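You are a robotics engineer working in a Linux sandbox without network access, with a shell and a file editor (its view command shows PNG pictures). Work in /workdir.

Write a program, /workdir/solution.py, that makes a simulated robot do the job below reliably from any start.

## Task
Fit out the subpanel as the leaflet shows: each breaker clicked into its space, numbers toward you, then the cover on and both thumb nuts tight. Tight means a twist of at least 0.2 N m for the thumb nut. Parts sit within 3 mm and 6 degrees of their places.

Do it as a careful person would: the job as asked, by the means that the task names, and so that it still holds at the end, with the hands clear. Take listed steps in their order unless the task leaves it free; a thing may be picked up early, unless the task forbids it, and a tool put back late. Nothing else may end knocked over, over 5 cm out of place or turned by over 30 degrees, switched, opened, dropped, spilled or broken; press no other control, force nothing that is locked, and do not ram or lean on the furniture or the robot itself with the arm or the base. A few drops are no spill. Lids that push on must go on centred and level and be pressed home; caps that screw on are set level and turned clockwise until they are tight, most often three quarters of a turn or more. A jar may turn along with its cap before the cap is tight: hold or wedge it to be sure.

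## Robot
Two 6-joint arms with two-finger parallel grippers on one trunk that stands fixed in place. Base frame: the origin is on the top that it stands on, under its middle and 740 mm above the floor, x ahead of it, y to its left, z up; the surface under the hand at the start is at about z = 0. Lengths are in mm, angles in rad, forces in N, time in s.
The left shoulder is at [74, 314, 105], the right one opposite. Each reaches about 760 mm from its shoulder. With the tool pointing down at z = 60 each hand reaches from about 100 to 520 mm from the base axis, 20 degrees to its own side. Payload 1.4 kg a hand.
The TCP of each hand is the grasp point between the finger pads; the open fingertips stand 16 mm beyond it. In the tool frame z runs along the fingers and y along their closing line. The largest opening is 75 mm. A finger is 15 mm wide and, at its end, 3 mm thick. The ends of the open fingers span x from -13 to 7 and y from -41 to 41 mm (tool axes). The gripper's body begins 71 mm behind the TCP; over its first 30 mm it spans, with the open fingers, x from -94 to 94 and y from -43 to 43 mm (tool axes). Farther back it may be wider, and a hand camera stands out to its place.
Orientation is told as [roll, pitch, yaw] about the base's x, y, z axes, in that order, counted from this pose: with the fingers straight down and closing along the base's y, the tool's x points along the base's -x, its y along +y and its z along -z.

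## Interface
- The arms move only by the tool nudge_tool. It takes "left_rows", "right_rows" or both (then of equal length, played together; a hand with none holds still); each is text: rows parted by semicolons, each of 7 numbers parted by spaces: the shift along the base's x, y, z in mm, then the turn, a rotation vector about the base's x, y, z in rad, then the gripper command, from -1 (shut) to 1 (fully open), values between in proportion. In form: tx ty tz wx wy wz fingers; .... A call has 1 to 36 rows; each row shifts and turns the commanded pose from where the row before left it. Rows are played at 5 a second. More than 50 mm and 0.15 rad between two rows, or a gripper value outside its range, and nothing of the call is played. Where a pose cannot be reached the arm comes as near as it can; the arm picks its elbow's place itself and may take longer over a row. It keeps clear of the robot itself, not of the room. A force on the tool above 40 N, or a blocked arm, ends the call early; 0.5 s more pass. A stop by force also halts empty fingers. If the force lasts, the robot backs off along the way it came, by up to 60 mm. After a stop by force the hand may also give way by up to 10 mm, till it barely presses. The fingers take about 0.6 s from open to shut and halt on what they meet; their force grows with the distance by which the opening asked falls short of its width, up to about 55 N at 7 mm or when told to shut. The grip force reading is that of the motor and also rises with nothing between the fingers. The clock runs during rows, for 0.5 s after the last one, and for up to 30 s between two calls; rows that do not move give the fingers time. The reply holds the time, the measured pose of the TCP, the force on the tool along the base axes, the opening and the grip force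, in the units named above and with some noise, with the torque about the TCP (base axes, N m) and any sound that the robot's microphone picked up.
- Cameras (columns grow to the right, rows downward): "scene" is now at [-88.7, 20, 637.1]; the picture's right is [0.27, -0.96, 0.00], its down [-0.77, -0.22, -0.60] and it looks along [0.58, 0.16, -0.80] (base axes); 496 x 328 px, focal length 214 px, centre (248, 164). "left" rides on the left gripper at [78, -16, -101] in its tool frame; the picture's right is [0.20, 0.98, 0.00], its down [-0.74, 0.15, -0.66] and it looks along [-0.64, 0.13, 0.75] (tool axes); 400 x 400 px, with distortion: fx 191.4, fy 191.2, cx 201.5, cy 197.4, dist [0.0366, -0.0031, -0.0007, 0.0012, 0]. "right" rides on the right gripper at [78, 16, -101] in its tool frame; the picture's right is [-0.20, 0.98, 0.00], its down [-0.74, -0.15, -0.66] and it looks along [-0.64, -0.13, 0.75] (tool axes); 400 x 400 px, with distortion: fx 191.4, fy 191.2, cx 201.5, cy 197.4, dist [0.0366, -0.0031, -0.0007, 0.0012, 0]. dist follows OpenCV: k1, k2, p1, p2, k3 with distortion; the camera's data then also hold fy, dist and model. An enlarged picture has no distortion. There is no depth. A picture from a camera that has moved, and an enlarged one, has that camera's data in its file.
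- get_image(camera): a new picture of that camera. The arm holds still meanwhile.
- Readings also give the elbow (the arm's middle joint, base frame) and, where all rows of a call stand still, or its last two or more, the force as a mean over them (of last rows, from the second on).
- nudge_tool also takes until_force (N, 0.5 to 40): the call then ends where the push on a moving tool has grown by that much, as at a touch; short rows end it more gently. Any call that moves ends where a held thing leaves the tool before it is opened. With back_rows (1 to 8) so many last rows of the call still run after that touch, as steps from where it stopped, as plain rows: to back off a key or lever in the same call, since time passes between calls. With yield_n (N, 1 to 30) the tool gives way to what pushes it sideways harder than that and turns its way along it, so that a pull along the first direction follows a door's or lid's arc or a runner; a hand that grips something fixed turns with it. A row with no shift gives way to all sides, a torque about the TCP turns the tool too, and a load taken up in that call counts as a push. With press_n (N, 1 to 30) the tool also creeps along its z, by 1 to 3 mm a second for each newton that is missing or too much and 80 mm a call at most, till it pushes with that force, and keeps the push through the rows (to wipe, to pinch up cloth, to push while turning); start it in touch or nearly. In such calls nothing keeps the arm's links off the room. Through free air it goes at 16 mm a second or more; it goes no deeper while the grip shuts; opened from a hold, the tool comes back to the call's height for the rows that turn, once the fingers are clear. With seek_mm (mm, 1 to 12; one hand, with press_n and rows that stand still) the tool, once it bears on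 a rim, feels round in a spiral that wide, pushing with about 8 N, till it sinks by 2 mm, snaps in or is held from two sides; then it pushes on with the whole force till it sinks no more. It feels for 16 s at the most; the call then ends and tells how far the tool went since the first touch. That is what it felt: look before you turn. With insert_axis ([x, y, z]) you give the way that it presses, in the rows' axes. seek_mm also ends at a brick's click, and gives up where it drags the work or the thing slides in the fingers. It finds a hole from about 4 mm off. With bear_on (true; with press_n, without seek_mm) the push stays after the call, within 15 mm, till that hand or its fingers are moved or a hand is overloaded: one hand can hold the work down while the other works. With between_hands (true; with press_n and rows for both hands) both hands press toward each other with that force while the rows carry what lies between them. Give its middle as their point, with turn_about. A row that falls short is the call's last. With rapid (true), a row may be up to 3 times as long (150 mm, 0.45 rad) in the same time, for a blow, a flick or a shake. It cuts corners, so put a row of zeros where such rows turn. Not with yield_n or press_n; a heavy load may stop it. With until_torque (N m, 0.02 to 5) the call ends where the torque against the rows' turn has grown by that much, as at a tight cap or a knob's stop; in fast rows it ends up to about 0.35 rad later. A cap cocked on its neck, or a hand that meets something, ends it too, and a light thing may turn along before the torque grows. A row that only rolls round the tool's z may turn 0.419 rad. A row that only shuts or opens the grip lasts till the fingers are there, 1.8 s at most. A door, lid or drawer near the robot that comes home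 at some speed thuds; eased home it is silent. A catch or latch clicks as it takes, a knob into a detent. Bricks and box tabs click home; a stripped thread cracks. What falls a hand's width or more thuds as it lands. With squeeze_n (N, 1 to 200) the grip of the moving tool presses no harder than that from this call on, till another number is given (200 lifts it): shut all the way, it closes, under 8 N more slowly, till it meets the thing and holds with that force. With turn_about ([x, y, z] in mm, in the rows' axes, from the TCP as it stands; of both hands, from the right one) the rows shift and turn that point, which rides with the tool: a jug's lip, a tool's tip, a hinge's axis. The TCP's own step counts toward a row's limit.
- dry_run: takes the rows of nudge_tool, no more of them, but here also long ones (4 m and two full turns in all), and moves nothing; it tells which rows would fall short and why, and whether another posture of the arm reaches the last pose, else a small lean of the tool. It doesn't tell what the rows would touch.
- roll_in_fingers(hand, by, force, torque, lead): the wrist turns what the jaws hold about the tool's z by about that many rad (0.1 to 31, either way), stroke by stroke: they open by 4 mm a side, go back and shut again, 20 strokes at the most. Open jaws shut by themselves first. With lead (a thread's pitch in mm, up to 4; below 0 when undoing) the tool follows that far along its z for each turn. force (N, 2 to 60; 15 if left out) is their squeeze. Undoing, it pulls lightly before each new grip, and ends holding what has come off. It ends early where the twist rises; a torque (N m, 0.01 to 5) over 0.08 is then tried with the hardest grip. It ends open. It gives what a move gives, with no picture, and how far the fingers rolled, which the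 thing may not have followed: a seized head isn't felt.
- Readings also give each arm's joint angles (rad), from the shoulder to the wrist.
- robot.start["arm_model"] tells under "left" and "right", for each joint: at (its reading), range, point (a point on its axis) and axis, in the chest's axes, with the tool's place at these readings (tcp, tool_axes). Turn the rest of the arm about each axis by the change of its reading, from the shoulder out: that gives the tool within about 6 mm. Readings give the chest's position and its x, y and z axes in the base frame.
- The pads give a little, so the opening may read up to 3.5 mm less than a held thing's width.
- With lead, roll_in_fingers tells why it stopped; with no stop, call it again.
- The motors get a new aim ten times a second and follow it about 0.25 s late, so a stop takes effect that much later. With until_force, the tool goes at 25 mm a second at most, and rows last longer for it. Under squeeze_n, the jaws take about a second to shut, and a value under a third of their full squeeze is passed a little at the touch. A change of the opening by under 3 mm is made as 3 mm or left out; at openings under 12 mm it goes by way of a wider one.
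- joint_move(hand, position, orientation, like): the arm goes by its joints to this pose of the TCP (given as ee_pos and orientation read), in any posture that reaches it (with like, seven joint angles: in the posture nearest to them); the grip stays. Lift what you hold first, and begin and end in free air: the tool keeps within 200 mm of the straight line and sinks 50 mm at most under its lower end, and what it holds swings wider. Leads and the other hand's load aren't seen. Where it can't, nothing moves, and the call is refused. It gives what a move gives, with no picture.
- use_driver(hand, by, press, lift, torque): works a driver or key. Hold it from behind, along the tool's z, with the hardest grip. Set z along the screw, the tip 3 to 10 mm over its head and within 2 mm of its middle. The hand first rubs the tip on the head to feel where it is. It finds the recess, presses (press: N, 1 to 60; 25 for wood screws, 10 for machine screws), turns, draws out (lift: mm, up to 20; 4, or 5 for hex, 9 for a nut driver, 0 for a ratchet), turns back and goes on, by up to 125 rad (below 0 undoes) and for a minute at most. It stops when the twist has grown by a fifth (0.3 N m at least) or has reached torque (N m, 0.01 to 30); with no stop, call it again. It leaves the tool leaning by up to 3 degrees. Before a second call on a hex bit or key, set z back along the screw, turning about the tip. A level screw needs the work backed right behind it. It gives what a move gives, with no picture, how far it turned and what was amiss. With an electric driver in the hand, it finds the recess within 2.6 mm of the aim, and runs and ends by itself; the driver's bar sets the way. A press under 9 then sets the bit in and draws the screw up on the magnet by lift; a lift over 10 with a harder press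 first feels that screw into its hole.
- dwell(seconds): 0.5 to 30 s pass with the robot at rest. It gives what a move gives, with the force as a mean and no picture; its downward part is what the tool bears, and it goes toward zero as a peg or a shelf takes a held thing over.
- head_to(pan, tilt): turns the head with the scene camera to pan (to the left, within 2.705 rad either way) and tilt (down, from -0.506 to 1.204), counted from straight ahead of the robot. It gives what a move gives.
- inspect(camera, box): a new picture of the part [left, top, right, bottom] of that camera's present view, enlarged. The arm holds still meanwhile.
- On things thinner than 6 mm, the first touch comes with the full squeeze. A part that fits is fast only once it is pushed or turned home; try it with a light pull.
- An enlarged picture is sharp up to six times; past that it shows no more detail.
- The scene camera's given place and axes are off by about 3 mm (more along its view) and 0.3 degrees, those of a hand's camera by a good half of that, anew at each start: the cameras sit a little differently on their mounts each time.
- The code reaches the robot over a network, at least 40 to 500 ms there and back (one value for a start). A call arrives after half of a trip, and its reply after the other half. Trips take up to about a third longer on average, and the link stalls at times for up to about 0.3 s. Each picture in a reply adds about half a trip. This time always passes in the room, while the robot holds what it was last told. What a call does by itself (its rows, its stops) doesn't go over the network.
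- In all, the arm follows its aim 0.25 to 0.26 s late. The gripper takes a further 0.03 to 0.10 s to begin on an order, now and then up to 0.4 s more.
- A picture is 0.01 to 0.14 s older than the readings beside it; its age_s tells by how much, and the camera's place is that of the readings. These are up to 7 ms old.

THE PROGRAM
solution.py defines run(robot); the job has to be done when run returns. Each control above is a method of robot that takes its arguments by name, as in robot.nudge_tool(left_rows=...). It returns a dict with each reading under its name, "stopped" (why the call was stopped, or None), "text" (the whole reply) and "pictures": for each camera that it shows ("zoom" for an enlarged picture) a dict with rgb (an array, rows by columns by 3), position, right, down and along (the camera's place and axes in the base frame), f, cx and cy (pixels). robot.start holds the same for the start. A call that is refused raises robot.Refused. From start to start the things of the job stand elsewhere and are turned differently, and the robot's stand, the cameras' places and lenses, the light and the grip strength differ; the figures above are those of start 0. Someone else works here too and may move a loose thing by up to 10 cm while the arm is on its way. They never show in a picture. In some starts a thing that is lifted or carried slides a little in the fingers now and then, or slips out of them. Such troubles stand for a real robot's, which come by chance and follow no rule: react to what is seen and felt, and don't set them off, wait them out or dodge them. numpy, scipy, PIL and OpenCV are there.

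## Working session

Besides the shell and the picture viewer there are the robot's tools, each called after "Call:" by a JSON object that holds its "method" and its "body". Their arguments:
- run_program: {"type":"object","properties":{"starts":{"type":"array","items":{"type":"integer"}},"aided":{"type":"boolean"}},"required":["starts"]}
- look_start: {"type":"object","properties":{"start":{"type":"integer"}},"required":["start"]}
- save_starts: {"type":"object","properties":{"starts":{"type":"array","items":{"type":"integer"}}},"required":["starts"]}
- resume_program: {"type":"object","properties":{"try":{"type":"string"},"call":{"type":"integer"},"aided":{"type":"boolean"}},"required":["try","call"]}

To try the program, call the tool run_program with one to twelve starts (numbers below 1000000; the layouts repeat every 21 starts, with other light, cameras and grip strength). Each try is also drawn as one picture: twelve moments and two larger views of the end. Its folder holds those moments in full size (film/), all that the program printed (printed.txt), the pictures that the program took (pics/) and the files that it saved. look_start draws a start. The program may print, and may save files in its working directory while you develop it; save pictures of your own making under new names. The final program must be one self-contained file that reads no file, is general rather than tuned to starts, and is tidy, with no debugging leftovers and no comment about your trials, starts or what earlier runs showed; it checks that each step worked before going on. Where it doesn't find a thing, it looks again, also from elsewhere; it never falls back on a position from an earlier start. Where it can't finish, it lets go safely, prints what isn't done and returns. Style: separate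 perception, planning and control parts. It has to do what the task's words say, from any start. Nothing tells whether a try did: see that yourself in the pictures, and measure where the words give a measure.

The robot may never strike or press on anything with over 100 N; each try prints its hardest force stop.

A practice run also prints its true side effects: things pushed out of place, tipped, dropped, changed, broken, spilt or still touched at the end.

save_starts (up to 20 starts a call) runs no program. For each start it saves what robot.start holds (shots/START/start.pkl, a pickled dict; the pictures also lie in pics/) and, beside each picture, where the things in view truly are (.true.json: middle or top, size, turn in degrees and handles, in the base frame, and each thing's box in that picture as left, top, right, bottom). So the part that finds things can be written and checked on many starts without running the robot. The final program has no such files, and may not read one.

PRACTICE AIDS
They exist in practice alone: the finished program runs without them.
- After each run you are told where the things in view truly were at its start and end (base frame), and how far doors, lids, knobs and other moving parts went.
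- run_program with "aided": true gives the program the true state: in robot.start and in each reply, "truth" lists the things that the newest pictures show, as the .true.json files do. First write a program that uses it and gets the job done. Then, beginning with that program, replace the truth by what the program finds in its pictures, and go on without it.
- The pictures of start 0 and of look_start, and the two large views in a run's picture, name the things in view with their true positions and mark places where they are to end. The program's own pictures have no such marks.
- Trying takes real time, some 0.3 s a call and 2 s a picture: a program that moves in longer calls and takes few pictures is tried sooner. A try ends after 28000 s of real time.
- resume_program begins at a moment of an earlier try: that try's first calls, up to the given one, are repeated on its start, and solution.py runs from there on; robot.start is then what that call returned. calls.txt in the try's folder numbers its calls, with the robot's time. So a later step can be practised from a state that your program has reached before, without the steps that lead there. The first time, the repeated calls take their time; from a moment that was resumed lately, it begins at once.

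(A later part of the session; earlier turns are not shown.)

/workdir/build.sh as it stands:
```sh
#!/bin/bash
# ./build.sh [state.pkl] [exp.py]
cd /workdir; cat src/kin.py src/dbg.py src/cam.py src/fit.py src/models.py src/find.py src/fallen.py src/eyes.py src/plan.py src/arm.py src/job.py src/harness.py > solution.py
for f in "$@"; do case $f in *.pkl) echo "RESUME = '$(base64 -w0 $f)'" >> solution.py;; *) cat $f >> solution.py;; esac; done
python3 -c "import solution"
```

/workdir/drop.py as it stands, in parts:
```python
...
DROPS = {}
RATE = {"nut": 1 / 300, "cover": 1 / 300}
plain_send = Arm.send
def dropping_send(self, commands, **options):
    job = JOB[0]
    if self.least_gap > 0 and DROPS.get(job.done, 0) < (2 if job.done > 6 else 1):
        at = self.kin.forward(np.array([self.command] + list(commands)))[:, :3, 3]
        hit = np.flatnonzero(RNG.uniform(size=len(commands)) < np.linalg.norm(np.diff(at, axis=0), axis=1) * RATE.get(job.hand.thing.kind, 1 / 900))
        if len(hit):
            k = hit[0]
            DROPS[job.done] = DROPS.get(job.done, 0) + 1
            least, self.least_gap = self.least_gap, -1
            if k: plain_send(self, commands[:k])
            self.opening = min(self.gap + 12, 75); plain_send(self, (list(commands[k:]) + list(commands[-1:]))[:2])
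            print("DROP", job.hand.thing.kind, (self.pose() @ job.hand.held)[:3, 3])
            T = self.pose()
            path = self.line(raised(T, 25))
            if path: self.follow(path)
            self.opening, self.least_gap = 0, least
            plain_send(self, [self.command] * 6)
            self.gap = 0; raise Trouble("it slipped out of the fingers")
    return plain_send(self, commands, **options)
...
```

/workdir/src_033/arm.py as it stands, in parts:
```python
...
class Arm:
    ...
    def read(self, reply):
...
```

```bash
cd /workdir; cat src/arm.py src/fallen.py
```

```text
class Trouble(Exception):
    """A step went wrong in a way that a fresh look and another attempt may mend."""


class Arm:
    """One arm: where its tool truly is, and moves that allow for the friction in its joints."""

    DRAG = np.array([5, 18, 14, 11, 9, 9]) * 1e-3
    PLAY = np.array([2.7, 0, 0, 0, 1.7, 0]) * 1e-3
    STIFFNESS = np.array([80, 80, 80, 10, 10, 10]) * 1e3
    EASY_BEND, STRETCHED = 0.3, 0.03

    def __init__(self, robot, side):
        self.robot, self.side = robot, side
        self.kin = Kinematics(robot.start["arm_model"][side], np.array(robot.start["chest position"], float))
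        self.errors = np.zeros(12)
        self.errors_cov = np.diag([0.008, 0.012, 0.012, 0.045, 0.03, 0.045, 8, 8, 5, 3, 3, 2]) ** 2
        self.q, self.load, self.least_gap, self.least_bend = None, None, -1.0, self.EASY_BEND
        self.snaps, self.pops = 0, 0
        self.read(robot.start)
        self.command, self.opening, self.halt = self.motor.copy(), self.gap, ""
        self.drag = np.array([self.DRAG, self.DRAG])
        self.lens = View(robot.start["pictures"][side])
        self.camera = inv(self.reading) @ self.lens.T
        joints = [*self.kin.points[1:4], apply(self.kin.tool, self.kin.wrist)]
        self.limbs = [[capsule(a, b, 46)] for a, b in zip(joints, joints[1:])]
        self.wrist = [capsule(self.kin.wrist + [0, 0, 45], self.kin.wrist, 40)]

    def read(self, reply):
        self.reply, side = reply, self.side
        turn = Rotation.from_euler("xyz", reply[side + "_orientation"]).as_matrix()
        self.reading = pose(turn @ TOOL_DOWN, reply[side + "_ee_pos"])
        angles = np.array(reply[side + "_joint angles"])[Kinematics.JOINTS]
        self.motor = np.clip(self.kin.inverse(self.reading)[0], angles - 0.001, angles + 0.001)
        self.q = self.motor if self.q is None else np.clip(self.q, self.motor - self.PLAY, self.motor + self.PLAY)
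        self.gap, self.force = reply[side + "_finger_gap"], np.array(reply[side + "_contact_force"])
        self.listen(reply)

    def listen(self, reply):
        """Count the sounds of catches taking hold and letting go."""
        self.snaps += str(reply.get("heard")).count("snap")
        self.pops += str(reply.get("heard")).count("pop")
        if odd(reply) and 'torque grew' not in str(reply.get('stopped')): print("   REPLY", str(odd(reply)).replace('; the commanded pose is now the measured one',''))  #D

    def pose(self, q=None, errors=None):
        """The tool's true pose at these link angles, as far as the pictures have taught it."""
        e = self.errors if errors is None else errors
        return pose(None, e[6:9]) @ self.kin.forward((self.q if q is None else q) + e[:6]) @ pose(None, e[9:])

    def solve(self, T):
        """The link angles that truly give this tool pose, and their margin to the arm's limits.
        A nearly straight elbow counts as a limit, since the arm doesn't come to rest there."""
        e = self.errors
        q, margin = self.kin.inverse(pose(None, -e[6:9]) @ T @ pose(None, -e[9:]))
        q = q - e[:6]
        return q, min(margin, self.kin.margin(q), (q[2] + self.kin.fore_bend - self.least_bend) / 3)

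    def roll(self, q=None):
        """How far the wrist is turned clockwise round the tool's axis; the two arms mirror each other."""
        return self.kin.signs[1] * (self.q if q is None else q)[5]

    def learn(self, tool, cov):
        """Take in that the tool is truly at this pose, known with this covariance."""
        here = self.pose()
        steps = np.diag([1e-4] * 6 + [0.1] * 6)
        H = np.stack([twist_between(here, self.pose(errors=self.errors + d)) / d.sum() for d in steps], 1)
        S = H @ self.errors_cov @ H.T + cov + spread(0.8, 0.25)
        gain = self.errors_cov @ H.T @ np.linalg.inv(S)
        self.errors = self.errors + gain @ twist_between(here, tool)
        self.errors_cov = self.errors_cov - gain @ S @ gain.T

    def doubt(self):
        """The covariance of the tool's pose."""
        here = self.pose()
        steps = np.diag([1e-4] * 6 + [0.1] * 6)
        H = np.stack([twist_between(here, self.pose(errors=self.errors + d)) / d.sum() for d in steps], 1)
        return H @ self.errors_cov @ H.T + spread(1.5, 0.4)

    def solids(self):
        """The arm's parts as a scene."""
        links = pose(None, self.errors[6:9]) @ self.kin.links(self.q + self.errors[:6])
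        return list(zip(self.limbs, links[1:4])) + [(FOOT, pose(None, self.kin.base)),
                                                    (gripper_solids(self.gap) + self.wrist, self.pose())]

    def send(self, commands, **options):
        """Play commanded joint angles, one set a row. Gives whether all were played; if not, halt tells why."""
        grip, self.halt = np.clip(2 * self.opening / FULL_GAP - 1, -1, 1), ""
        for first in range(0, len(commands), 36):
            rows, last = [], self.kin.forward(self.command)
            for q in commands[first:first + 36]:
                T = self.kin.forward(q)
                step = np.r_[T[:3, 3] - last[:3, 3], rotvec(T[:3, :3] @ last[:3, :3].T), grip]
                rows.append(" ".join("%.5f" % value for value in step))
                last, self.command = T, q
            self.read(self.robot.nudge_tool(**{self.side + "_rows": ";".join(rows)}, **options))
            if self.reply["stopped"] or any("out of reach" in key for key in self.reply):
                self.halt = self.reply["stopped"] or "out of reach"
                self.come_to_rest()
            if self.gap < self.least_gap:
                raise Trouble("it slipped out of the fingers")
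            if self.halt:
                return False
        return True

    def come_to_rest(self):
        """After a move that was cut short, make the command agree with where the arm is."""
        where = {name: self.reply[f"{self.side}_{key}"]
                 for name, key in (("position", "ee_pos"), ("orientation", "orientation"), ("like", "joint angles"))}
        self.command = self.motor.copy()
        try:
            self.read(self.robot.joint_move(hand=self.side, **where))
        except self.robot.Refused:
            print("   joint_move refused")  #D
            pass

    def bend(self, q, force, point):
        """How far the command has to lie beyond these angles for a point of the tool (tool frame) to exert a force."""
        at = apply(self.kin.forward(q + self.errors[:6]), point)
        return self.kin.jacobian(q + self.errors[:6], at)[:3].T @ force / self.STIFFNESS

    def sag(self, q):
        """The bend that bears the load (its weight and its middle in the tool frame)."""
        return np.zeros(6) if self.load is None else self.bend(q, UP * self.load[0], self.load[1])

    def press(self, force, point, rows=4):
        """Push with a point of the tool from where the arm is."""
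        self.send(list(np.linspace(self.command, self.motor + self.bend(self.q, force, point), rows + 1)[1:]))

    def lead(self, way):
        return (self.PLAY + np.where(way > 0, self.drag[0], self.drag[1])) * np.sign(way)

    def follow(self, path, speed=30.0, rest=1, push=None, **options):
        """Go through link angles at about so many mm a row, leading each joint by its friction."""
        commands, at = [], self.q
        lead = np.clip(self.command - self.q - self.sag(self.q), self.lead(-np.ones(6)), self.lead(np.ones(6)))
        for goal in path:
            lead = np.where(np.abs(goal - at) > 0.0015, self.lead(goal - at), lead)
            start = commands[-1] if commands else self.command
            bend = self.sag(goal) if push is None else self.bend(goal, *push)
            end = np.clip(goal + lead + bend, self.kin.limits[:, 0] + 0.004, self.kin.limits[:, 1] - 0.004)
            T = self.kin.forward(np.linspace(start, end, 9))
            shift = np.linalg.norm(np.diff(T[:, :3, 3], axis=0), axis=1).max() * 8
            turn = max(np.linalg.norm(rotvec(a[:3, :3] @ b[:3, :3].T)) for a, b in zip(T, T[1:])) * 8
            count = int(max(shift / speed, turn / min(0.12, speed / 120), np.abs(end - start).max() / 0.15)) + 1
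            commands += list(np.linspace(start, end, count + 1)[1:])
            at, self.q = goal, goal
        return self.send(commands + commands[-1:] * rest, **options)

    def settle(self, T, point=(0, 0, 0), tolerance=0.6, tries=6):
        """Bring a point of the tool (tool frame) to where the pose T has it. Gives what is left of the error."""
        scale = np.array([1, 1, 0.5, 60, 60, 60])
        for attempt in range(tries + 1):
            here = self.pose()
            error = np.r_[apply(T, point) - apply(here, point), rotvec(T[:3, :3] @ here[:3, :3].T)]
            if np.linalg.norm(error * scale) < tolerance or attempt == tries:
                return error
            J = self.kin.jacobian(self.q + self.errors[:6], apply(here, point) - self.errors[6:9]) * scale[:, None]
            step = self.best_step(J, error * scale)
            if not step.any():
                return error
            goal, before = self.q + step, self.q
            if not self.follow([goal], rest=2):
                return error
            for j in np.flatnonzero(step):
                way = int(step[j] < 0)
                short = (goal[j] - self.q[j]) * np.sign(step[j])
                stuck = abs(self.q[j] - before[j]) < 0.001
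                self.drag[way, j] = np.clip(self.drag[way, j] + (0.8 if stuck else 0.5) * short,
                                            0.2 * self.DRAG[j], 2.5 * self.DRAG[j])

    @staticmethod
    def best_step(J, error):
        """The joint step that mends an error with the fewest joints, since each one that moves adds its own jerk."""
        jerk = np.linalg.norm(J, axis=0) * 0.0015
        best, least = np.zeros(6), error @ error
        for mask in range(1, 64):
            used = [j for j in range(6) if mask >> j & 1]
            step = np.zeros(6)
            step[used] = np.linalg.lstsq(J[:, used], error, rcond=None)[0]
            cost = np.sum((J @ step - error) ** 2) + np.sum(jerk[used] ** 2)
            if cost < least and np.abs(step[used]).min() > 0.0016:
                best, least = step, cost
        return best

    def line(self, T, start=None, spacing=8.0):
        """Link angles along the straight way to a tool pose, or None where that leaves the arm's reach."""
        start = self.pose() if start is None else start
        shift, turn = T[:3, 3] - start[:3, 3], rotvec(T[:3, :3] @ start[:3, :3].T)
        count = int(max(np.linalg.norm(shift) / spacing, np.linalg.norm(turn) / 0.08)) + 1
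        solved = [self.solve(pose(rot(turn * s) @ start[:3, :3], start[:3, 3] + shift * s))
                  for s in np.arange(1, count + 1) / count]
        return [q for q, _ in solved] if min(margin for _, margin in solved) > 0 else None

    def park(self, outward=0.7):
        """Draw the hand up and back over the arm's own foot, and turn it outward by so much."""
        self.follow([np.array([turn, -1.0, 1.7, 1.3, np.pi / 2, 0.0]) for turn in (self.q[0], -outward)], speed=40)

    def open_to(self, gap, rows=3, **options):
        self.opening = gap
        self.send([self.command] * rows, **options)

    def view(self, box=None):
        """A picture from the hand's camera at rest, placed where the tool truly is."""
        for _ in range(4):
            if box is None:
                reply = self.robot.get_image(camera=self.side)
            else:
                reply = self.robot.inspect(camera=self.side, box=[int(v) for v in box])
            self.listen(reply)
            view = View(reply["pictures"][self.side if box is None else "zoom"])
            if np.linalg.norm(view.T[:3, 3] - apply(self.reading, self.camera[:3, 3])) < 3:
                break
            print("   still moving", view.T[:3, 3] - apply(self.reading, self.camera[:3, 3]))  #D
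            self.read(self.robot.dwell(seconds=1))
        view.T = self.pose() @ self.camera
        return view


def skin(kind):
    """Points all over a thing, with their normals and colour groups; each stands for the same area."""
    low, high = CORNERS[kind].min(0), CORNERS[kind].max(0)
    counts = np.round((high - low) / np.linalg.norm(high - low) * 14).astype(int).clip(1)
    ticks = [a + (np.arange(n) + 0.5) * (b - a) / n for a, b, n in zip(low, high, counts)]
    rows = []
    for axis, normal in [(axis, sign * np.eye(3)[axis]) for axis in range(3) for sign in (1, -1)]:
        aims = np.stack(np.meshgrid(*[[0.0] if k == axis else ticks[k] for k in range(3)]), -1).reshape(-1, 3)
        rays = unit(aims - 2e4 * normal)
        depth, colour = cast(2e4 * normal, rays, [(SOLIDS[kind], np.eye(4))])
        hit = np.isfinite(depth)
        rows.append(np.c_[2e4 * normal + rays[hit] * depth[hit, None], np.tile(normal, (hit.sum(), 1)),
                          grouped(shades(colour[hit] * 0.8)).argmax(1)])
    rows = np.concatenate(rows)
    return rows[:, :3], rows[:, 3:6], rows[:, 6].astype(int)


SKINS = {kind: skin(kind) for kind in ("cover", "nut", *PAINT)}


class Surprise:
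    """For each pixel of a view and each colour group: the log odds that something of that colour
    stands there, against the scene as it is known."""

    def __init__(self, view, scene):
        self.view, size = view, tuple(int(v) for v in view.size)
        uv = np.stack(np.meshgrid(*[np.linspace(0, v - 1, v // 3) for v in size]), -1)
        depth, colour = cast(view.T[:3, 3], unit(view.rays(uv)), scene + view.robot + [(TABLE, np.eye(4))])
        due = np.where(np.isnan(colour[:, :1]), 1, grouped(shades(np.nan_to_num(colour) * 0.8))).astype(np.float32)
        due[:, 0] = np.maximum(due[:, 0], 0.2)
        due = cv2.resize(cv2.dilate(due.reshape(*uv.shape[:2], -1), np.ones((3, 3))), size)
        self.depth = cv2.resize(np.minimum(depth, 5e3).reshape(uv.shape[:2]), size, interpolation=cv2.INTER_NEAREST)
        seen = grouped(view.shades)
        self.odds = np.log((seen + 0.1) / ((seen * due).sum(-1, keepdims=True) + 0.1))

    def at(self, local, groups):
        """The odds at points in the camera's frame, and whether the points would be in sight."""
        uv = np.rint(self.view.pixels(local).clip(-9, 9999)).astype(np.int32)
        u, v = uv[..., 0].clip(0, self.view.size[0] - 1), uv[..., 1].clip(0, self.view.size[1] - 1)
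        shown = (u == uv[..., 0]) & (v == uv[..., 1]) & (local[..., 2] > 20)
        return self.odds[v, u, groups], shown & (np.linalg.norm(local, axis=-1) < self.depth[v, u] + 4)

    def weigh(self, kind, poses):
        """For each pose of a thing: the odds summed over what would be seen of it, and the area of that."""
        points, normals, groups = SKINS[kind]
        local = (inv(self.view.T) @ poses).astype(np.float32)
        turned = local[:, :3, :3].transpose(0, 2, 1)
        points = points.astype(np.float32) @ turned + local[:, None, :3, 3]
        odds, shown = self.at(points, groups)
        area = np.maximum(-(normals.astype(np.float32) @ turned * unit(points)).sum(-1), 0) * shown * np.where(groups, 2.5, 1)
        return (odds * area).sum(1), area.sum(1)


def lookalikes(kind, T):
    """Other poses in which a thing would look much the same: a nut at any tilt, others end for end."""
    if kind != "nut":
        return [T @ flat_pose(0, 0, np.pi)]
    turns = [np.eye(3), rot([np.pi, 0, 0])] + [rot(UP * turn) @ rot([0, -np.pi / 2, 0]) for turn in TURNS]
    return [pose(R, apply(T, MIDDLES[kind]) - R @ MIDDLES[kind]) for R in turns]


def tumbling(kind, shift, turn):
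    """The covariance of a thing that may be shifted by so many mm and turned any way round its middle."""
    return carried(spread(shift, turn), pose(None, -MIDDLES[kind]))


class FallenSearch:
    """A search, in several views, for a thing that may lie at any tilt and lean on others."""

    def __init__(self, views, kind, scene, hulls):
        self.views, self.kind, self.random = views, kind, np.random.default_rng(0)
        self.maps, self.obstacles = [Surprise(view, scene) for view in views], Obstacles(hulls + [(TABLE, np.eye(4))])
        self.others = scene + [(TABLE, np.eye(4))]
        points = SKINS[kind][0]
        self.corners, self.size = points[ConvexHull(points).vertices[::2]], np.ptp(points, axis=0).max()

    def apart(self, poses):
        return self.obstacles.apart(self.corners @ poses[:, :3, :3].transpose(0, 2, 1) + poses[:, None, :3, 3])

    def merit(self, poses):
        """How well the colours speak for each pose, less what it sinks into things or floats above them."""
        def merit(some):
            apart = self.apart(some)
            misfit = np.maximum(-apart - 3, 0).mean(1) * 4 + np.maximum(apart.min(1) - 8, 0)
            return sum(each.weigh(self.kind, some)[0] for each in self.maps) / len(self.maps) - 2 * misfit
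        return in_parts(merit, poses, 300)

    def shaken(self, poses, count, shift, turn):
        poses, middle = np.repeat(poses, count, 0), MIDDLES[self.kind]
        moves = self.random.normal(size=(len(poses), 6)) * np.r_[np.ones(3) * shift, np.ones(3) * turn]
        moves[::count] = 0
        centres = poses[:, :3, :3] @ middle + poses[:, :3, 3] + moves[:, :3]
        poses[:, :3, :3] = rot(moves[:, 3:]) @ poses[:, :3, :3]
        poses[:, :3, 3] = centres - poses[:, :3, :3] @ middle
        return poses

    def straight_down(self, last):
        """The pose in which the thing first meets something when it is let down from the pose last."""
        poses = np.array([pose(None, -UP * drop) @ last for drop in np.arange(0, 300, 3.0)])
        return poses[(self.apart(poses).min(1) < 0).argmax()]

    def by_colour(self, last):
        """Poses at any tilt that put one of the thing's colours where it is most surprising."""
        points, _, groups = SKINS[self.kind]
        places = last[:3, 3] * [1, 1, 0] + self.random.uniform([-220, -220, 4], [220, 220, 150], (400000, 3))
        poses = []
        for group in np.unique(groups[np.bincount(groups)[groups] > 10]):
            odds = sum(in_parts(lambda some: np.prod(each.at(apply(inv(each.view.T), some), group), 0), places, 20000)
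                       for each in self.maps)
            likely = self.random.choice(places[np.argsort(-odds)[:1500]], 6000)
            turns = Rotation.from_quat(self.random.normal(size=(6000, 4))).as_matrix()
            marks = self.random.choice(points[groups == group], 6000)
            poses += [pose(R, place - R @ mark) for R, place, mark in zip(turns, likely, marks)]
        return np.array(poses)

    def improved(self, poses, count):
        """The best few different poses that are reached from these by climbing in merit."""
        for keep, step in ((120, 1.0), (120, 0.7), (80, 0.5), (60, 0.4), (40, 0.25), (40, 0.15)):
            poses = poses[np.argsort(-self.merit(poses))[:keep]]
            poses = self.shaken(poses, 25, step * min(self.size / 12, 12), step * (0.05 if self.kind == "cover" else 0.3))
            poses = poses[self.merit(poses).reshape(keep, -1).argmax(1) + 25 * np.arange(keep)]
        score, best = self.merit(poses), []
        while len(best) < count and score.max() > 0:
            best.append(poses[score.argmax()])
            apart = (poses - best[-1])[:, :3]
            score[np.abs(apart[..., :3]).max((1, 2)) + np.linalg.norm(apart @ np.r_[MIDDLES[self.kind], 1], axis=1) / self.size < 0.4] = 0
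        return best

    def fitted(self, T, share=1.0):
        """The fit to the edges in the pictures near a pose."""
        cov = tumbling(self.kind, share * min(self.size / 16, 10), share * (4 if self.kind == "cover" else 8))
        views = sorted(self.views, key=lambda view: -len(Outline(view, SOLIDS[self.kind], T, view.robot)))
        return locate(views, SOLIDS[self.kind], T, cov, lambda _: self.others, tries=2)

    def worth(self, fit):
        return (fit.count > 20) * (0.8 * fit.support + 0.2 * fit.weakest + 0.1 * np.log(np.clip(self.merit(fit.T[None])[0], 5, 80) / 20))

    def best(self, last):
        """The likeliest pose of a thing that has come from the pose last, and how far it is to be trusted."""
        landed, cover = self.straight_down(last), self.kind == "cover"
        starts = self.improved(self.shaken(landed[None], 5000, [40, 40, 15] if cover else 14, 0.2), 3)
        anywhere = self.shaken(level(last)[None], 9000, [70, 70, 1], [0, 0, 0.6]) if cover else self.by_colour(last)
        fits = [self.fitted(T) for T in starts + self.improved(anywhere, 5)] + [self.fitted(landed, 1.6)]
        best = max(fits, key=self.worth)
        fits += [self.fitted(T, 0.4) for T in [best.T, rested(self.kind, best.T), *lookalikes(self.kind, best.T)[:2]]]
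        best = max(fits, key=self.worth)
        print("fallen", self.kind, apply(best.T, MIDDLES[self.kind]), (100 * best.T[2, :3]).round(), best.count, "%.2f %.2f %.0f" % (best.support, best.weakest, self.merit(best.T[None])[0]), [round(100 * self.worth(f)) for f in fits])  #D
        return best.T, self.worth(best)
```

```bash
cd /workdir; python3 - <<'E'
s=open('drop.py').read()
s=s.replace('RATE = {"nut": 1 / 300, "cover": 1 / 300}','RATE = {"nut": 1 / 300, "cover": 1 / 350}\nBREAKER_RATE = 1 / 2500')
s=s.replace("RATE.get(job.hand.thing.kind, 1 / 900)","RATE.get(job.hand.thing.kind, BREAKER_RATE)")
s=s.replace("(2 if job.done > 6 else 1)","1")
open('drop.py','w').write(s)
E
./build.sh drop.py
```

```text
(no output)
```

Call:
{"method": "run_program", "body": {"starts": [2,0,5,7,8,10,11,13,15,19,6,1], "aided": true}}

```text
start 2: the program ran to its end; ended at 1359 s after 797 calls; force stops 0; side effects: none; picture: runs/037_start2/film.png
truly, at the start (base frame, mm): kitchen subpanel middle [396.0, 241.0, 45.0], turned -125.0 degrees; panel cover middle [741.0, 375.0, 11.0], turned -133.0 degrees; green double breaker middle [56.0, 95.0, 36.0], turned -107.0 degrees; red breaker middle [518.0, 424.0, 36.0], turned -150.0 degrees; blue breaker middle [137.0, -6.0, 36.0], turned -145.0 degrees; white breaker middle [537.0, 530.0, 36.0], turned -158.0 degrees; red breaker middle [151.0, 150.0, 36.0], turned -103.0 degrees; yellow breaker middle [612.0, 630.0, 36.0], turned -102.0 degrees; blue breaker middle [680.0, 541.0, 36.0], turned -141.0 degrees; thumb nut middle [373.0, -25.0, 8.0], turned -117.0 degrees; thumb nut middle [243.0, 83.0, 8.0], turned -131.0 degrees; subpanel leaflet middle [573.0, -45.0, 133.0], turned -142.0 degrees
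truly, at the end (base frame, mm): kitchen subpanel middle [396.0, 241.0, 45.0], turned -125.0 degrees; panel cover middle [395.0, 240.0, 85.0], turned -125.0 degrees; green double breaker middle [440.0, 303.0, 62.0], turned -126.0 degrees; red breaker middle [374.0, 209.0, 62.0], turned -124.0 degrees; blue breaker middle [403.0, 251.0, 62.0], turned -125.0 degrees; white breaker middle [389.0, 230.0, 62.0], turned -125.0 degrees; red breaker middle [418.0, 272.0, 62.0], turned -125.0 degrees; yellow breaker middle [360.0, 189.0, 62.0], turned -124.0 degrees; blue breaker middle [345.0, 168.0, 62.0], turned -124.0 degrees; thumb nut middle [325.0, -5.0, 8.0], turned 93.0 degrees; thumb nut middle [401.0, 369.0, 91.0], turned -90.0 degrees; subpanel leaflet middle [574.0, -46.0, 133.0], turned -142.0 degrees
Not done: the second thumb nut.

start 0: the program ran to its end; ended at 1199 s after 742 calls; force stops 0; side effects: none; picture: runs/037_start0/film.png
truly, at the start (base frame, mm): kitchen subpanel middle [411.0, 128.0, 45.0], turned -140.0 degrees; panel cover middle [769.0, 305.0, 11.0], turned -136.0 degrees; green double breaker middle [140.0, -14.0, 36.0], turned -157.0 degrees; red breaker middle [570.0, 318.0, 36.0], turned -173.0 degrees; blue breaker middle [118.0, -198.0, 36.0], turned -153.0 degrees; white breaker middle [466.0, 418.0, 36.0], turned -154.0 degrees; red breaker middle [243.0, 4.0, 36.0], turned -139.0 degrees; yellow breaker middle [668.0, 547.0, 36.0], turned -106.0 degrees; blue breaker middle [568.0, 510.0, 36.0], turned -159.0 degrees; thumb nut middle [274.0, -66.0, 8.0], turned -143.0 degrees; thumb nut middle [167.0, -100.0, 8.0], turned -165.0 degrees; subpanel leaflet middle [551.0, -157.0, 133.0], turned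 -123.0 degrees
truly, at the end (base frame, mm): kitchen subpanel middle [411.0, 128.0, 45.0], turned -140.0 degrees; panel cover middle [410.0, 129.0, 85.0], turned -140.0 degrees; green double breaker middle [470.0, 177.0, 62.0], turned -140.0 degrees; red breaker middle [382.0, 103.0, 62.0], turned -140.0 degrees; blue breaker middle [421.0, 136.0, 62.0], turned -140.0 degrees; white breaker middle [402.0, 120.0, 62.0], turned -140.0 degrees; red breaker middle [440.0, 153.0, 62.0], turned -140.0 degrees; yellow breaker middle [363.0, 87.0, 62.0], turned -140.0 degrees; blue breaker middle [343.0, 71.0, 62.0], turned -140.0 degrees; thumb nut middle [392.0, 20.0, 91.0], turned -110.0 degrees; thumb nut middle [449.0, 251.0, 91.0], turned -66.0 degrees; subpanel leaflet middle [551.0, -157.0, 133.0], turned -123.0 degrees
Done.

start 5: the program ran to its end; ended at 2492 s after 1217 calls; force stops 0; side effects: none; picture: runs/037_start5/film.png
truly, at the start (base frame, mm): kitchen subpanel middle [412.0, 151.0, 45.0], turned -146.0 degrees; panel cover middle [747.0, 291.0, 11.0], turned -133.0 degrees; green double breaker middle [149.0, 93.0, 36.0], turned -136.0 degrees; red breaker middle [472.0, 413.0, 36.0], turned -137.0 degrees; blue breaker middle [132.0, 8.0, 36.0], turned -119.0 degrees; white breaker middle [564.0, 364.0, 36.0], turned -111.0 degrees; red breaker middle [247.0, 23.0, 36.0], turned -144.0 degrees; yellow breaker middle [646.0, 538.0, 36.0], turned -93.0 degrees; blue breaker middle [548.0, 492.0, 36.0], turned -160.0 degrees; thumb nut middle [433.0, -93.0, 8.0], turned -125.0 degrees; thumb nut middle [217.0, -63.0, 8.0], turned -164.0 degrees; subpanel leaflet middle [572.0, -143.0, 133.0], turned -136.0 degrees
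truly, at the end (base frame, mm): kitchen subpanel middle [412.0, 151.0, 45.0], turned -146.0 degrees; panel cover middle [412.0, 150.0, 85.0], turned -146.0 degrees; green double breaker middle [475.0, 193.0, 62.0], turned -147.0 degrees; red breaker middle [380.0, 129.0, 62.0], turned -147.0 degrees; blue breaker middle [423.0, 158.0, 62.0], turned -147.0 degrees; white breaker middle [402.0, 144.0, 62.0], turned -147.0 degrees; red breaker middle [444.0, 172.0, 62.0], turned -147.0 degrees; yellow breaker middle [359.0, 115.0, 62.0], turned -146.0 degrees; blue breaker middle [339.0, 101.0, 62.0], turned -146.0 degrees; thumb nut middle [443.0, -116.0, 12.0], turned -154.0 degrees; thumb nut middle [462.0, 269.0, 91.0], turned -173.0 degrees; subpanel leaflet middle [572.0, -143.0, 133.0], turned -136.0 degrees
Not done: the second thumb nut.

start 7: the program ran to its end; ended at 415 s after 192 calls; force stops 0; side effects: none; picture: runs/037_start7/film.png
truly, at the start (base frame, mm): kitchen subpanel middle [397.0, 208.0, 45.0], turned -134.0 degrees; panel cover middle [754.0, 312.0, 11.0], turned -124.0 degrees; green double breaker middle [75.0, 77.0, 36.0], turned -154.0 degrees; red breaker middle [547.0, 410.0, 36.0], turned -166.0 degrees; blue breaker middle [131.0, -37.0, 36.0], turned -155.0 degrees; white breaker middle [503.0, 546.0, 36.0], turned -119.0 degrees; red breaker middle [194.0, 120.0, 36.0], turned -118.0 degrees; yellow breaker middle [649.0, 584.0, 36.0], turned -139.0 degrees; blue breaker middle [663.0, 495.0, 36.0], turned -127.0 degrees; thumb nut middle [282.0, 23.0, 8.0], turned -118.0 degrees; thumb nut middle [199.0, 7.0, 8.0], turned -120.0 degrees; subpanel leaflet middle [523.0, 4.0, 133.0], turned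 -135.0 degrees
truly, at the end (base frame, mm): kitchen subpanel middle [397.0, 208.0, 45.0], turned -134.0 degrees; panel cover middle [754.0, 312.0, 11.0], turned -124.0 degrees; green double breaker middle [297.0, -99.0, 33.0], turned 97.0 degrees; red breaker middle [547.0, 410.0, 36.0], turned -166.0 degrees; blue breaker middle [131.0, -37.0, 36.0], turned -155.0 degrees; red breaker middle [194.0, 120.0, 36.0], turned -118.0 degrees; blue breaker middle [663.0, 495.0, 36.0], turned -127.0 degrees; thumb nut middle [282.0, 23.0, 8.0], turned -118.0 degrees; thumb nut middle [199.0, 7.0, 8.0], turned -120.0 degrees; subpanel leaflet middle [538.0, -9.0, 133.0], turned -131.0 degrees
Not done: the green breaker in space 1, the red breaker in space 3, the blue breaker in space 4, the white breaker in space 5, the red breaker in space 6, the yellow breaker in space 7, the blue breaker in space 8, the cover, the first thumb nut, the second thumb nut.

start 8: the program ran to its end; ended at 2205 s after 1065 calls; force stops 0; side effects: none; picture: runs/037_start8/film.png
truly, at the start (base frame, mm): kitchen subpanel middle [403.0, 216.0, 45.0], turned -128.0 degrees; panel cover middle [790.0, 345.0, 11.0], turned -148.0 degrees; green double breaker middle [162.0, -12.0, 36.0], turned -143.0 degrees; red breaker middle [517.0, 424.0, 36.0], turned -134.0 degrees; blue breaker middle [88.0, 71.0, 36.0], turned -160.0 degrees; white breaker middle [582.0, 473.0, 36.0], turned -142.0 degrees; red breaker middle [251.0, 14.0, 36.0], turned -129.0 degrees; yellow breaker middle [658.0, 580.0, 36.0], turned -158.0 degrees; blue breaker middle [658.0, 489.0, 36.0], turned -133.0 degrees; thumb nut middle [431.0, -1.0, 8.0], turned -160.0 degrees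; thumb nut middle [224.0, -56.0, 8.0], turned -120.0 degrees; subpanel leaflet middle [589.0, -133.0, 133.0], turned -140.0 degrees
truly, at the end (base frame, mm): kitchen subpanel middle [403.0, 216.0, 45.0], turned -128.0 degrees; panel cover middle [401.0, 216.0, 85.0], turned -128.0 degrees; green double breaker middle [450.0, 276.0, 62.0], turned -128.0 degrees; red breaker middle [380.0, 186.0, 62.0], turned -127.0 degrees; blue breaker middle [411.0, 226.0, 62.0], turned -128.0 degrees; white breaker middle [395.0, 206.0, 62.0], turned -129.0 degrees; red breaker middle [427.0, 246.0, 62.0], turned -128.0 degrees; yellow breaker middle [364.0, 166.0, 62.0], turned -128.0 degrees; blue breaker middle [349.0, 146.0, 62.0], turned -128.0 degrees; thumb nut middle [315.0, 7.0, 12.0], turned 89.0 degrees; thumb nut middle [414.0, 345.0, 91.0], turned -124.0 degrees; subpanel leaflet middle [589.0, -133.0, 133.0], turned -140.0 degrees
Not done: the second thumb nut.

start 10: the program ran to its end; ended at 1542 s after 916 calls; force stops 0; side effects: none; picture: runs/037_start10/film.png
truly, at the start (base frame, mm): kitchen subpanel middle [319.0, 245.0, 45.0], turned -140.0 degrees; panel cover middle [688.0, 349.0, 11.0], turned -146.0 degrees; green double breaker middle [19.0, 127.0, 36.0], turned -120.0 degrees; red breaker middle [468.0, 393.0, 36.0], turned -110.0 degrees; blue breaker middle [92.0, -62.0, 36.0], turned -140.0 degrees; white breaker middle [406.0, 511.0, 36.0], turned -136.0 degrees; red breaker middle [147.0, 79.0, 36.0], turned -154.0 degrees; yellow breaker middle [544.0, 669.0, 36.0], turned -94.0 degrees; blue breaker middle [607.0, 531.0, 36.0], turned -171.0 degrees; thumb nut middle [212.0, 16.0, 8.0], turned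 -114.0 degrees; thumb nut middle [179.0, -48.0, 8.0], turned -134.0 degrees; subpanel leaflet middle [454.0, 8.0, 133.0], turned -137.0 degrees
truly, at the end (base frame, mm): kitchen subpanel middle [319.0, 245.0, 45.0], turned -140.0 degrees; panel cover middle [318.0, 245.0, 85.0], turned -140.0 degrees; green double breaker middle [378.0, 293.0, 62.0], turned -140.0 degrees; red breaker middle [290.0, 220.0, 62.0], turned -139.0 degrees; blue breaker middle [329.0, 253.0, 62.0], turned -141.0 degrees; white breaker middle [309.0, 237.0, 62.0], turned -140.0 degrees; red breaker middle [348.0, 269.0, 62.0], turned -140.0 degrees; yellow breaker middle [270.0, 204.0, 62.0], turned -140.0 degrees; blue breaker middle [251.0, 188.0, 62.0], turned -140.0 degrees; thumb nut middle [214.0, 28.0, 12.0], turned 50.0 degrees; thumb nut middle [179.0, -48.0, 8.0], turned -134.0 degrees; subpanel leaflet middle [454.0, 8.0, 133.0], turned -137.0 degrees
Not done: the first thumb nut, the second thumb nut.

start 11: the program ran to its end; ended at 1482 s after 779 calls; force stops 0; side effects: none; picture: runs/037_start11/film.png
truly, at the start (base frame, mm): kitchen subpanel middle [360.0, 270.0, 45.0], turned -140.0 degrees; panel cover middle [784.0, 344.0, 11.0], turned -149.0 degrees; green double breaker middle [149.0, 0.0, 36.0], turned -140.0 degrees; red breaker middle [489.0, 481.0, 36.0], turned -142.0 degrees; blue breaker middle [85.0, -84.0, 36.0], turned -148.0 degrees; white breaker middle [590.0, 499.0, 36.0], turned -131.0 degrees; red breaker middle [250.0, 106.0, 36.0], turned -136.0 degrees; yellow breaker middle [602.0, 623.0, 36.0], turned -159.0 degrees; blue breaker middle [683.0, 534.0, 36.0], turned -160.0 degrees; thumb nut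 middle [195.0, 84.0, 8.0], turned -161.0 degrees; thumb nut middle [233.0, 50.0, 8.0], turned -119.0 degrees; subpanel leaflet middle [503.0, -38.0, 133.0], turned -155.0 degrees
truly, at the end (base frame, mm): kitchen subpanel middle [360.0, 270.0, 45.0], turned -140.0 degrees; panel cover middle [360.0, 271.0, 85.0], turned -140.0 degrees; green double breaker middle [419.0, 319.0, 62.0], turned -140.0 degrees; red breaker middle [331.0, 246.0, 62.0], turned -141.0 degrees; blue breaker middle [370.0, 278.0, 62.0], turned -140.0 degrees; white breaker middle [350.0, 262.0, 62.0], turned -141.0 degrees; red breaker middle [389.0, 295.0, 62.0], turned -141.0 degrees; yellow breaker middle [311.0, 230.0, 62.0], turned -141.0 degrees; blue breaker middle [292.0, 213.0, 62.0], turned -141.0 degrees; thumb nut middle [235.0, 321.0, 11.0], turned -43.0 degrees; thumb nut middle [233.0, 50.0, 8.0], turned -119.0 degrees; subpanel leaflet middle [503.0, -38.0, 133.0], turned -155.0 degrees
Not done: the first thumb nut, the second thumb nut.

start 13: the program ran to its end; ended at 1453 s after 782 calls; force stops 0; side effects: none; picture: runs/037_start13/film.png
truly, at the start (base frame, mm): kitchen subpanel middle [394.0, 137.0, 45.0], turned -142.0 degrees; panel cover middle [752.0, 340.0, 11.0], turned -136.0 degrees; green double breaker middle [116.0, -20.0, 36.0], turned -151.0 degrees; red breaker middle [553.0, 282.0, 36.0], turned -129.0 degrees; blue breaker middle [86.0, -146.0, 36.0], turned -116.0 degrees; white breaker middle [452.0, 410.0, 36.0], turned -101.0 degrees; red breaker middle [136.0, 81.0, 36.0], turned -116.0 degrees; yellow breaker middle [565.0, 449.0, 36.0], turned -127.0 degrees; blue breaker middle [621.0, 496.0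, 36.0], turned -141.0 degrees; thumb nut middle [222.0, -42.0, 8.0], turned -147.0 degrees; thumb nut middle [209.0, 12.0, 8.0], turned -157.0 degrees; subpanel leaflet middle [672.0, -70.0, 133.0], turned -135.0 degrees
truly, at the end (base frame, mm): kitchen subpanel middle [394.0, 137.0, 45.0], turned -142.0 degrees; panel cover middle [393.0, 138.0, 85.0], turned -142.0 degrees; green double breaker middle [453.0, 184.0, 62.0], turned -142.0 degrees; red breaker middle [364.0, 113.0, 62.0], turned -142.0 degrees; blue breaker middle [324.0, 82.0, 62.0], turned -142.0 degrees; red breaker middle [424.0, 161.0, 62.0], turned -141.0 degrees; yellow breaker middle [344.0, 98.0, 62.0], turned -142.0 degrees; blue breaker middle [404.0, 145.0, 62.0], turned -142.0 degrees; thumb nut middle [222.0, -42.0, 8.0], turned -147.0 degrees; thumb nut middle [293.0, 76.0, 88.0], turned -91.0 degrees
Not done: the first thumb nut, the second thumb nut.

start 15: the program ran to its end; ended at 1718 s after 917 calls; force stops 0; side effects: none; picture: runs/037_start15/film.png
truly, at the start (base frame, mm): kitchen subpanel middle [359.0, 339.0, 45.0], turned -142.0 degrees; panel cover middle [725.0, 440.0, 11.0], turned -134.0 degrees; green double breaker middle [114.0, 136.0, 36.0], turned -149.0 degrees; red breaker middle [515.0, 492.0, 36.0], turned -139.0 degrees; blue breaker middle [147.0, 11.0, 36.0], turned -151.0 degrees; white breaker middle [423.0, 559.0, 36.0], turned -129.0 degrees; red breaker middle [233.0, 176.0, 36.0], turned -120.0 degrees; yellow breaker middle [569.0, 679.0, 36.0], turned -141.0 degrees; blue breaker middle [622.0, 562.0, 36.0], turned -162.0 degrees; thumb nut middle [331.0, 49.0, 8.0], turned -141.0 degrees; thumb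 nut middle [213.0, 76.0, 8.0], turned -165.0 degrees; subpanel leaflet middle [615.0, 37.0, 133.0], turned -136.0 degrees
truly, at the end (base frame, mm): kitchen subpanel middle [359.0, 339.0, 45.0], turned -142.0 degrees; panel cover middle [358.0, 339.0, 85.0], turned -142.0 degrees; green double breaker middle [419.0, 386.0, 62.0], turned -142.0 degrees; red breaker middle [329.0, 315.0, 62.0], turned -142.0 degrees; blue breaker middle [369.0, 347.0, 62.0], turned -142.0 degrees; white breaker middle [349.0, 331.0, 62.0], turned -142.0 degrees; red breaker middle [389.0, 363.0, 62.0], turned -142.0 degrees; yellow breaker middle [309.0, 300.0, 62.0], turned -142.0 degrees; blue breaker middle [289.0, 284.0, 62.0], turned -142.0 degrees; thumb nut middle [323.0, 159.0, 11.0], turned -139.0 degrees; subpanel leaflet middle [615.0, 37.0, 133.0], turned -136.0 degrees
Not done: the second thumb nut.

start 19: the program ran to its end; ended at 1266 s after 651 calls; force stops 0; side effects: none; picture: runs/037_start19/film.png
truly, at the start (base frame, mm): kitchen subpanel middle [396.0, 217.0, 45.0], turned -136.0 degrees; panel cover middle [826.0, 289.0, 11.0], turned -131.0 degrees; green double breaker middle [162.0, 46.0, 36.0], turned -138.0 degrees; red breaker middle [623.0, 339.0, 36.0], turned -102.0 degrees; blue breaker middle [119.0, -16.0, 36.0], turned -159.0 degrees; white breaker middle [478.0, 423.0, 36.0], turned -105.0 degrees; red breaker middle [254.0, 61.0, 36.0], turned -116.0 degrees; yellow breaker middle [713.0, 528.0, 36.0], turned -137.0 degrees; blue breaker middle [684.0, 466.0, 36.0], turned -145.0 degrees; thumb nut middle [360.0, -67.0, 8.0], turned -113.0 degrees; thumb nut middle [321.0, 13.0, 8.0], turned -130.0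 degrees; subpanel leaflet middle [617.0, -93.0, 133.0], turned -121.0 degrees
truly, at the end (base frame, mm): kitchen subpanel middle [396.0, 217.0, 45.0], turned -136.0 degrees; panel cover middle [395.0, 218.0, 85.0], turned -136.0 degrees; green double breaker middle [451.0, 270.0, 62.0], turned -136.0 degrees; red breaker middle [368.0, 191.0, 62.0], turned -137.0 degrees; blue breaker middle [405.0, 226.0, 62.0], turned -136.0 degrees; white breaker middle [387.0, 209.0, 62.0], turned -136.0 degrees; red breaker middle [423.0, 244.0, 62.0], turned -136.0 degrees; yellow breaker middle [350.0, 173.0, 62.0], turned -136.0 degrees; blue breaker middle [332.0, 156.0, 62.0], turned -136.0 degrees; thumb nut middle [383.0, 108.0, 90.0], turned -129.0 degrees; thumb nut middle [425.0, 343.0, 91.0], turned -65.0 degrees; subpanel leaflet middle [617.0, -93.0, 133.0], turned -121.0 degrees
Done.

start 6: the program ran to its end; ended at 825 s after 517 calls; force stops 0; side effects: none; picture: runs/037_start6/film.png
truly, at the start (base frame, mm): kitchen subpanel middle [438.0, 165.0, 45.0], turned -137.0 degrees; panel cover middle [817.0, 321.0, 11.0], turned -140.0 degrees; green double breaker middle [94.0, 44.0, 36.0], turned -141.0 degrees; red breaker middle [570.0, 363.0, 36.0], turned -139.0 degrees; blue breaker middle [122.0, -64.0, 36.0], turned -124.0 degrees; white breaker middle [472.0, 463.0, 36.0], turned -157.0 degrees; red breaker middle [179.0, 109.0, 36.0], turned -108.0 degrees; yellow breaker middle [740.0, 546.0, 36.0], turned -119.0 degrees; blue breaker middle [638.0, 457.0, 36.0], turned -149.0 degrees; thumb nut middle [300.0, 17.0, 8.0], turned -118.0 degrees; thumb nut middle [296.0, -67.0, 8.0], turned -137.0 degrees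; subpanel leaflet middle [558.0, -124.0, 133.0], turned -124.0 degrees
truly, at the end (base frame, mm): kitchen subpanel middle [438.0, 165.0, 45.0], turned -137.0 degrees; panel cover middle [437.0, 165.0, 85.0], turned -137.0 degrees; green double breaker middle [494.0, 217.0, 62.0], turned -137.0 degrees; red breaker middle [410.0, 139.0, 62.0], turned -137.0 degrees; blue breaker middle [447.0, 174.0, 62.0], turned -137.0 degrees; white breaker middle [429.0, 157.0, 62.0], turned -136.0 degrees; red breaker middle [466.0, 191.0, 62.0], turned -138.0 degrees; yellow breaker middle [391.0, 122.0, 62.0], turned -137.0 degrees; blue breaker middle [373.0, 105.0, 62.0], turned -138.0 degrees; thumb nut middle [470.0, 290.0, 91.0], turned -140.0 degrees; thumb nut middle [423.0, 56.0, 91.0], turned -114.0 degrees; subpanel leaflet middle [558.0, -124.0, 133.0], turned -124.0 degrees
Done.

start 1: the program ran to its end; ended at 1970 s after 1120 calls; force stops 1, the hardest at 40 N; side effects: none; picture: runs/037_start1/film.png
truly, at the start (base frame, mm): kitchen subpanel middle [355.0, 185.0, 45.0], turned -143.0 degrees; panel cover middle [787.0, 239.0, 11.0], turned -122.0 degrees; green double breaker middle [127.0, -37.0, 36.0], turned -148.0 degrees; red breaker middle [505.0, 353.0, 36.0], turned -114.0 degrees; blue breaker middle [115.0, -188.0, 36.0], turned -120.0 degrees; white breaker middle [615.0, 371.0, 36.0], turned -114.0 degrees; red breaker middle [224.0, -10.0, 36.0], turned -126.0 degrees; yellow breaker middle [712.0, 479.0, 36.0], turned -146.0 degrees; blue breaker middle [589.0, 506.0, 36.0], turned -101.0 degrees; thumb nut middle [416.0, -17.0, 8.0], turned -156.0 degrees; thumb nut middle [232.0, -123.0, 8.0],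 turned -167.0 degrees; subpanel leaflet middle [570.0, -126.0, 133.0], turned -123.0 degrees
truly, at the end (base frame, mm): kitchen subpanel middle [355.0, 185.0, 45.0], turned -142.0 degrees; panel cover middle [353.0, 184.0, 85.0], turned -142.0 degrees; green double breaker middle [415.0, 231.0, 62.0], turned -143.0 degrees; red breaker middle [324.0, 162.0, 62.0], turned -143.0 degrees; blue breaker middle [365.0, 193.0, 62.0], turned -143.0 degrees; white breaker middle [345.0, 177.0, 62.0], turned -143.0 degrees; red breaker middle [385.0, 208.0, 62.0], turned -143.0 degrees; yellow breaker middle [304.0, 146.0, 62.0], turned -142.0 degrees; blue breaker middle [284.0, 131.0, 62.0], turned -142.0 degrees; thumb nut middle [330.0, 78.0, 90.0], turned -144.0 degrees; thumb nut middle [398.0, 306.0, 90.0], turned -130.0 degrees; subpanel leaflet middle [570.0, -126.0, 133.0], turned -123.0 degrees
Done.
```

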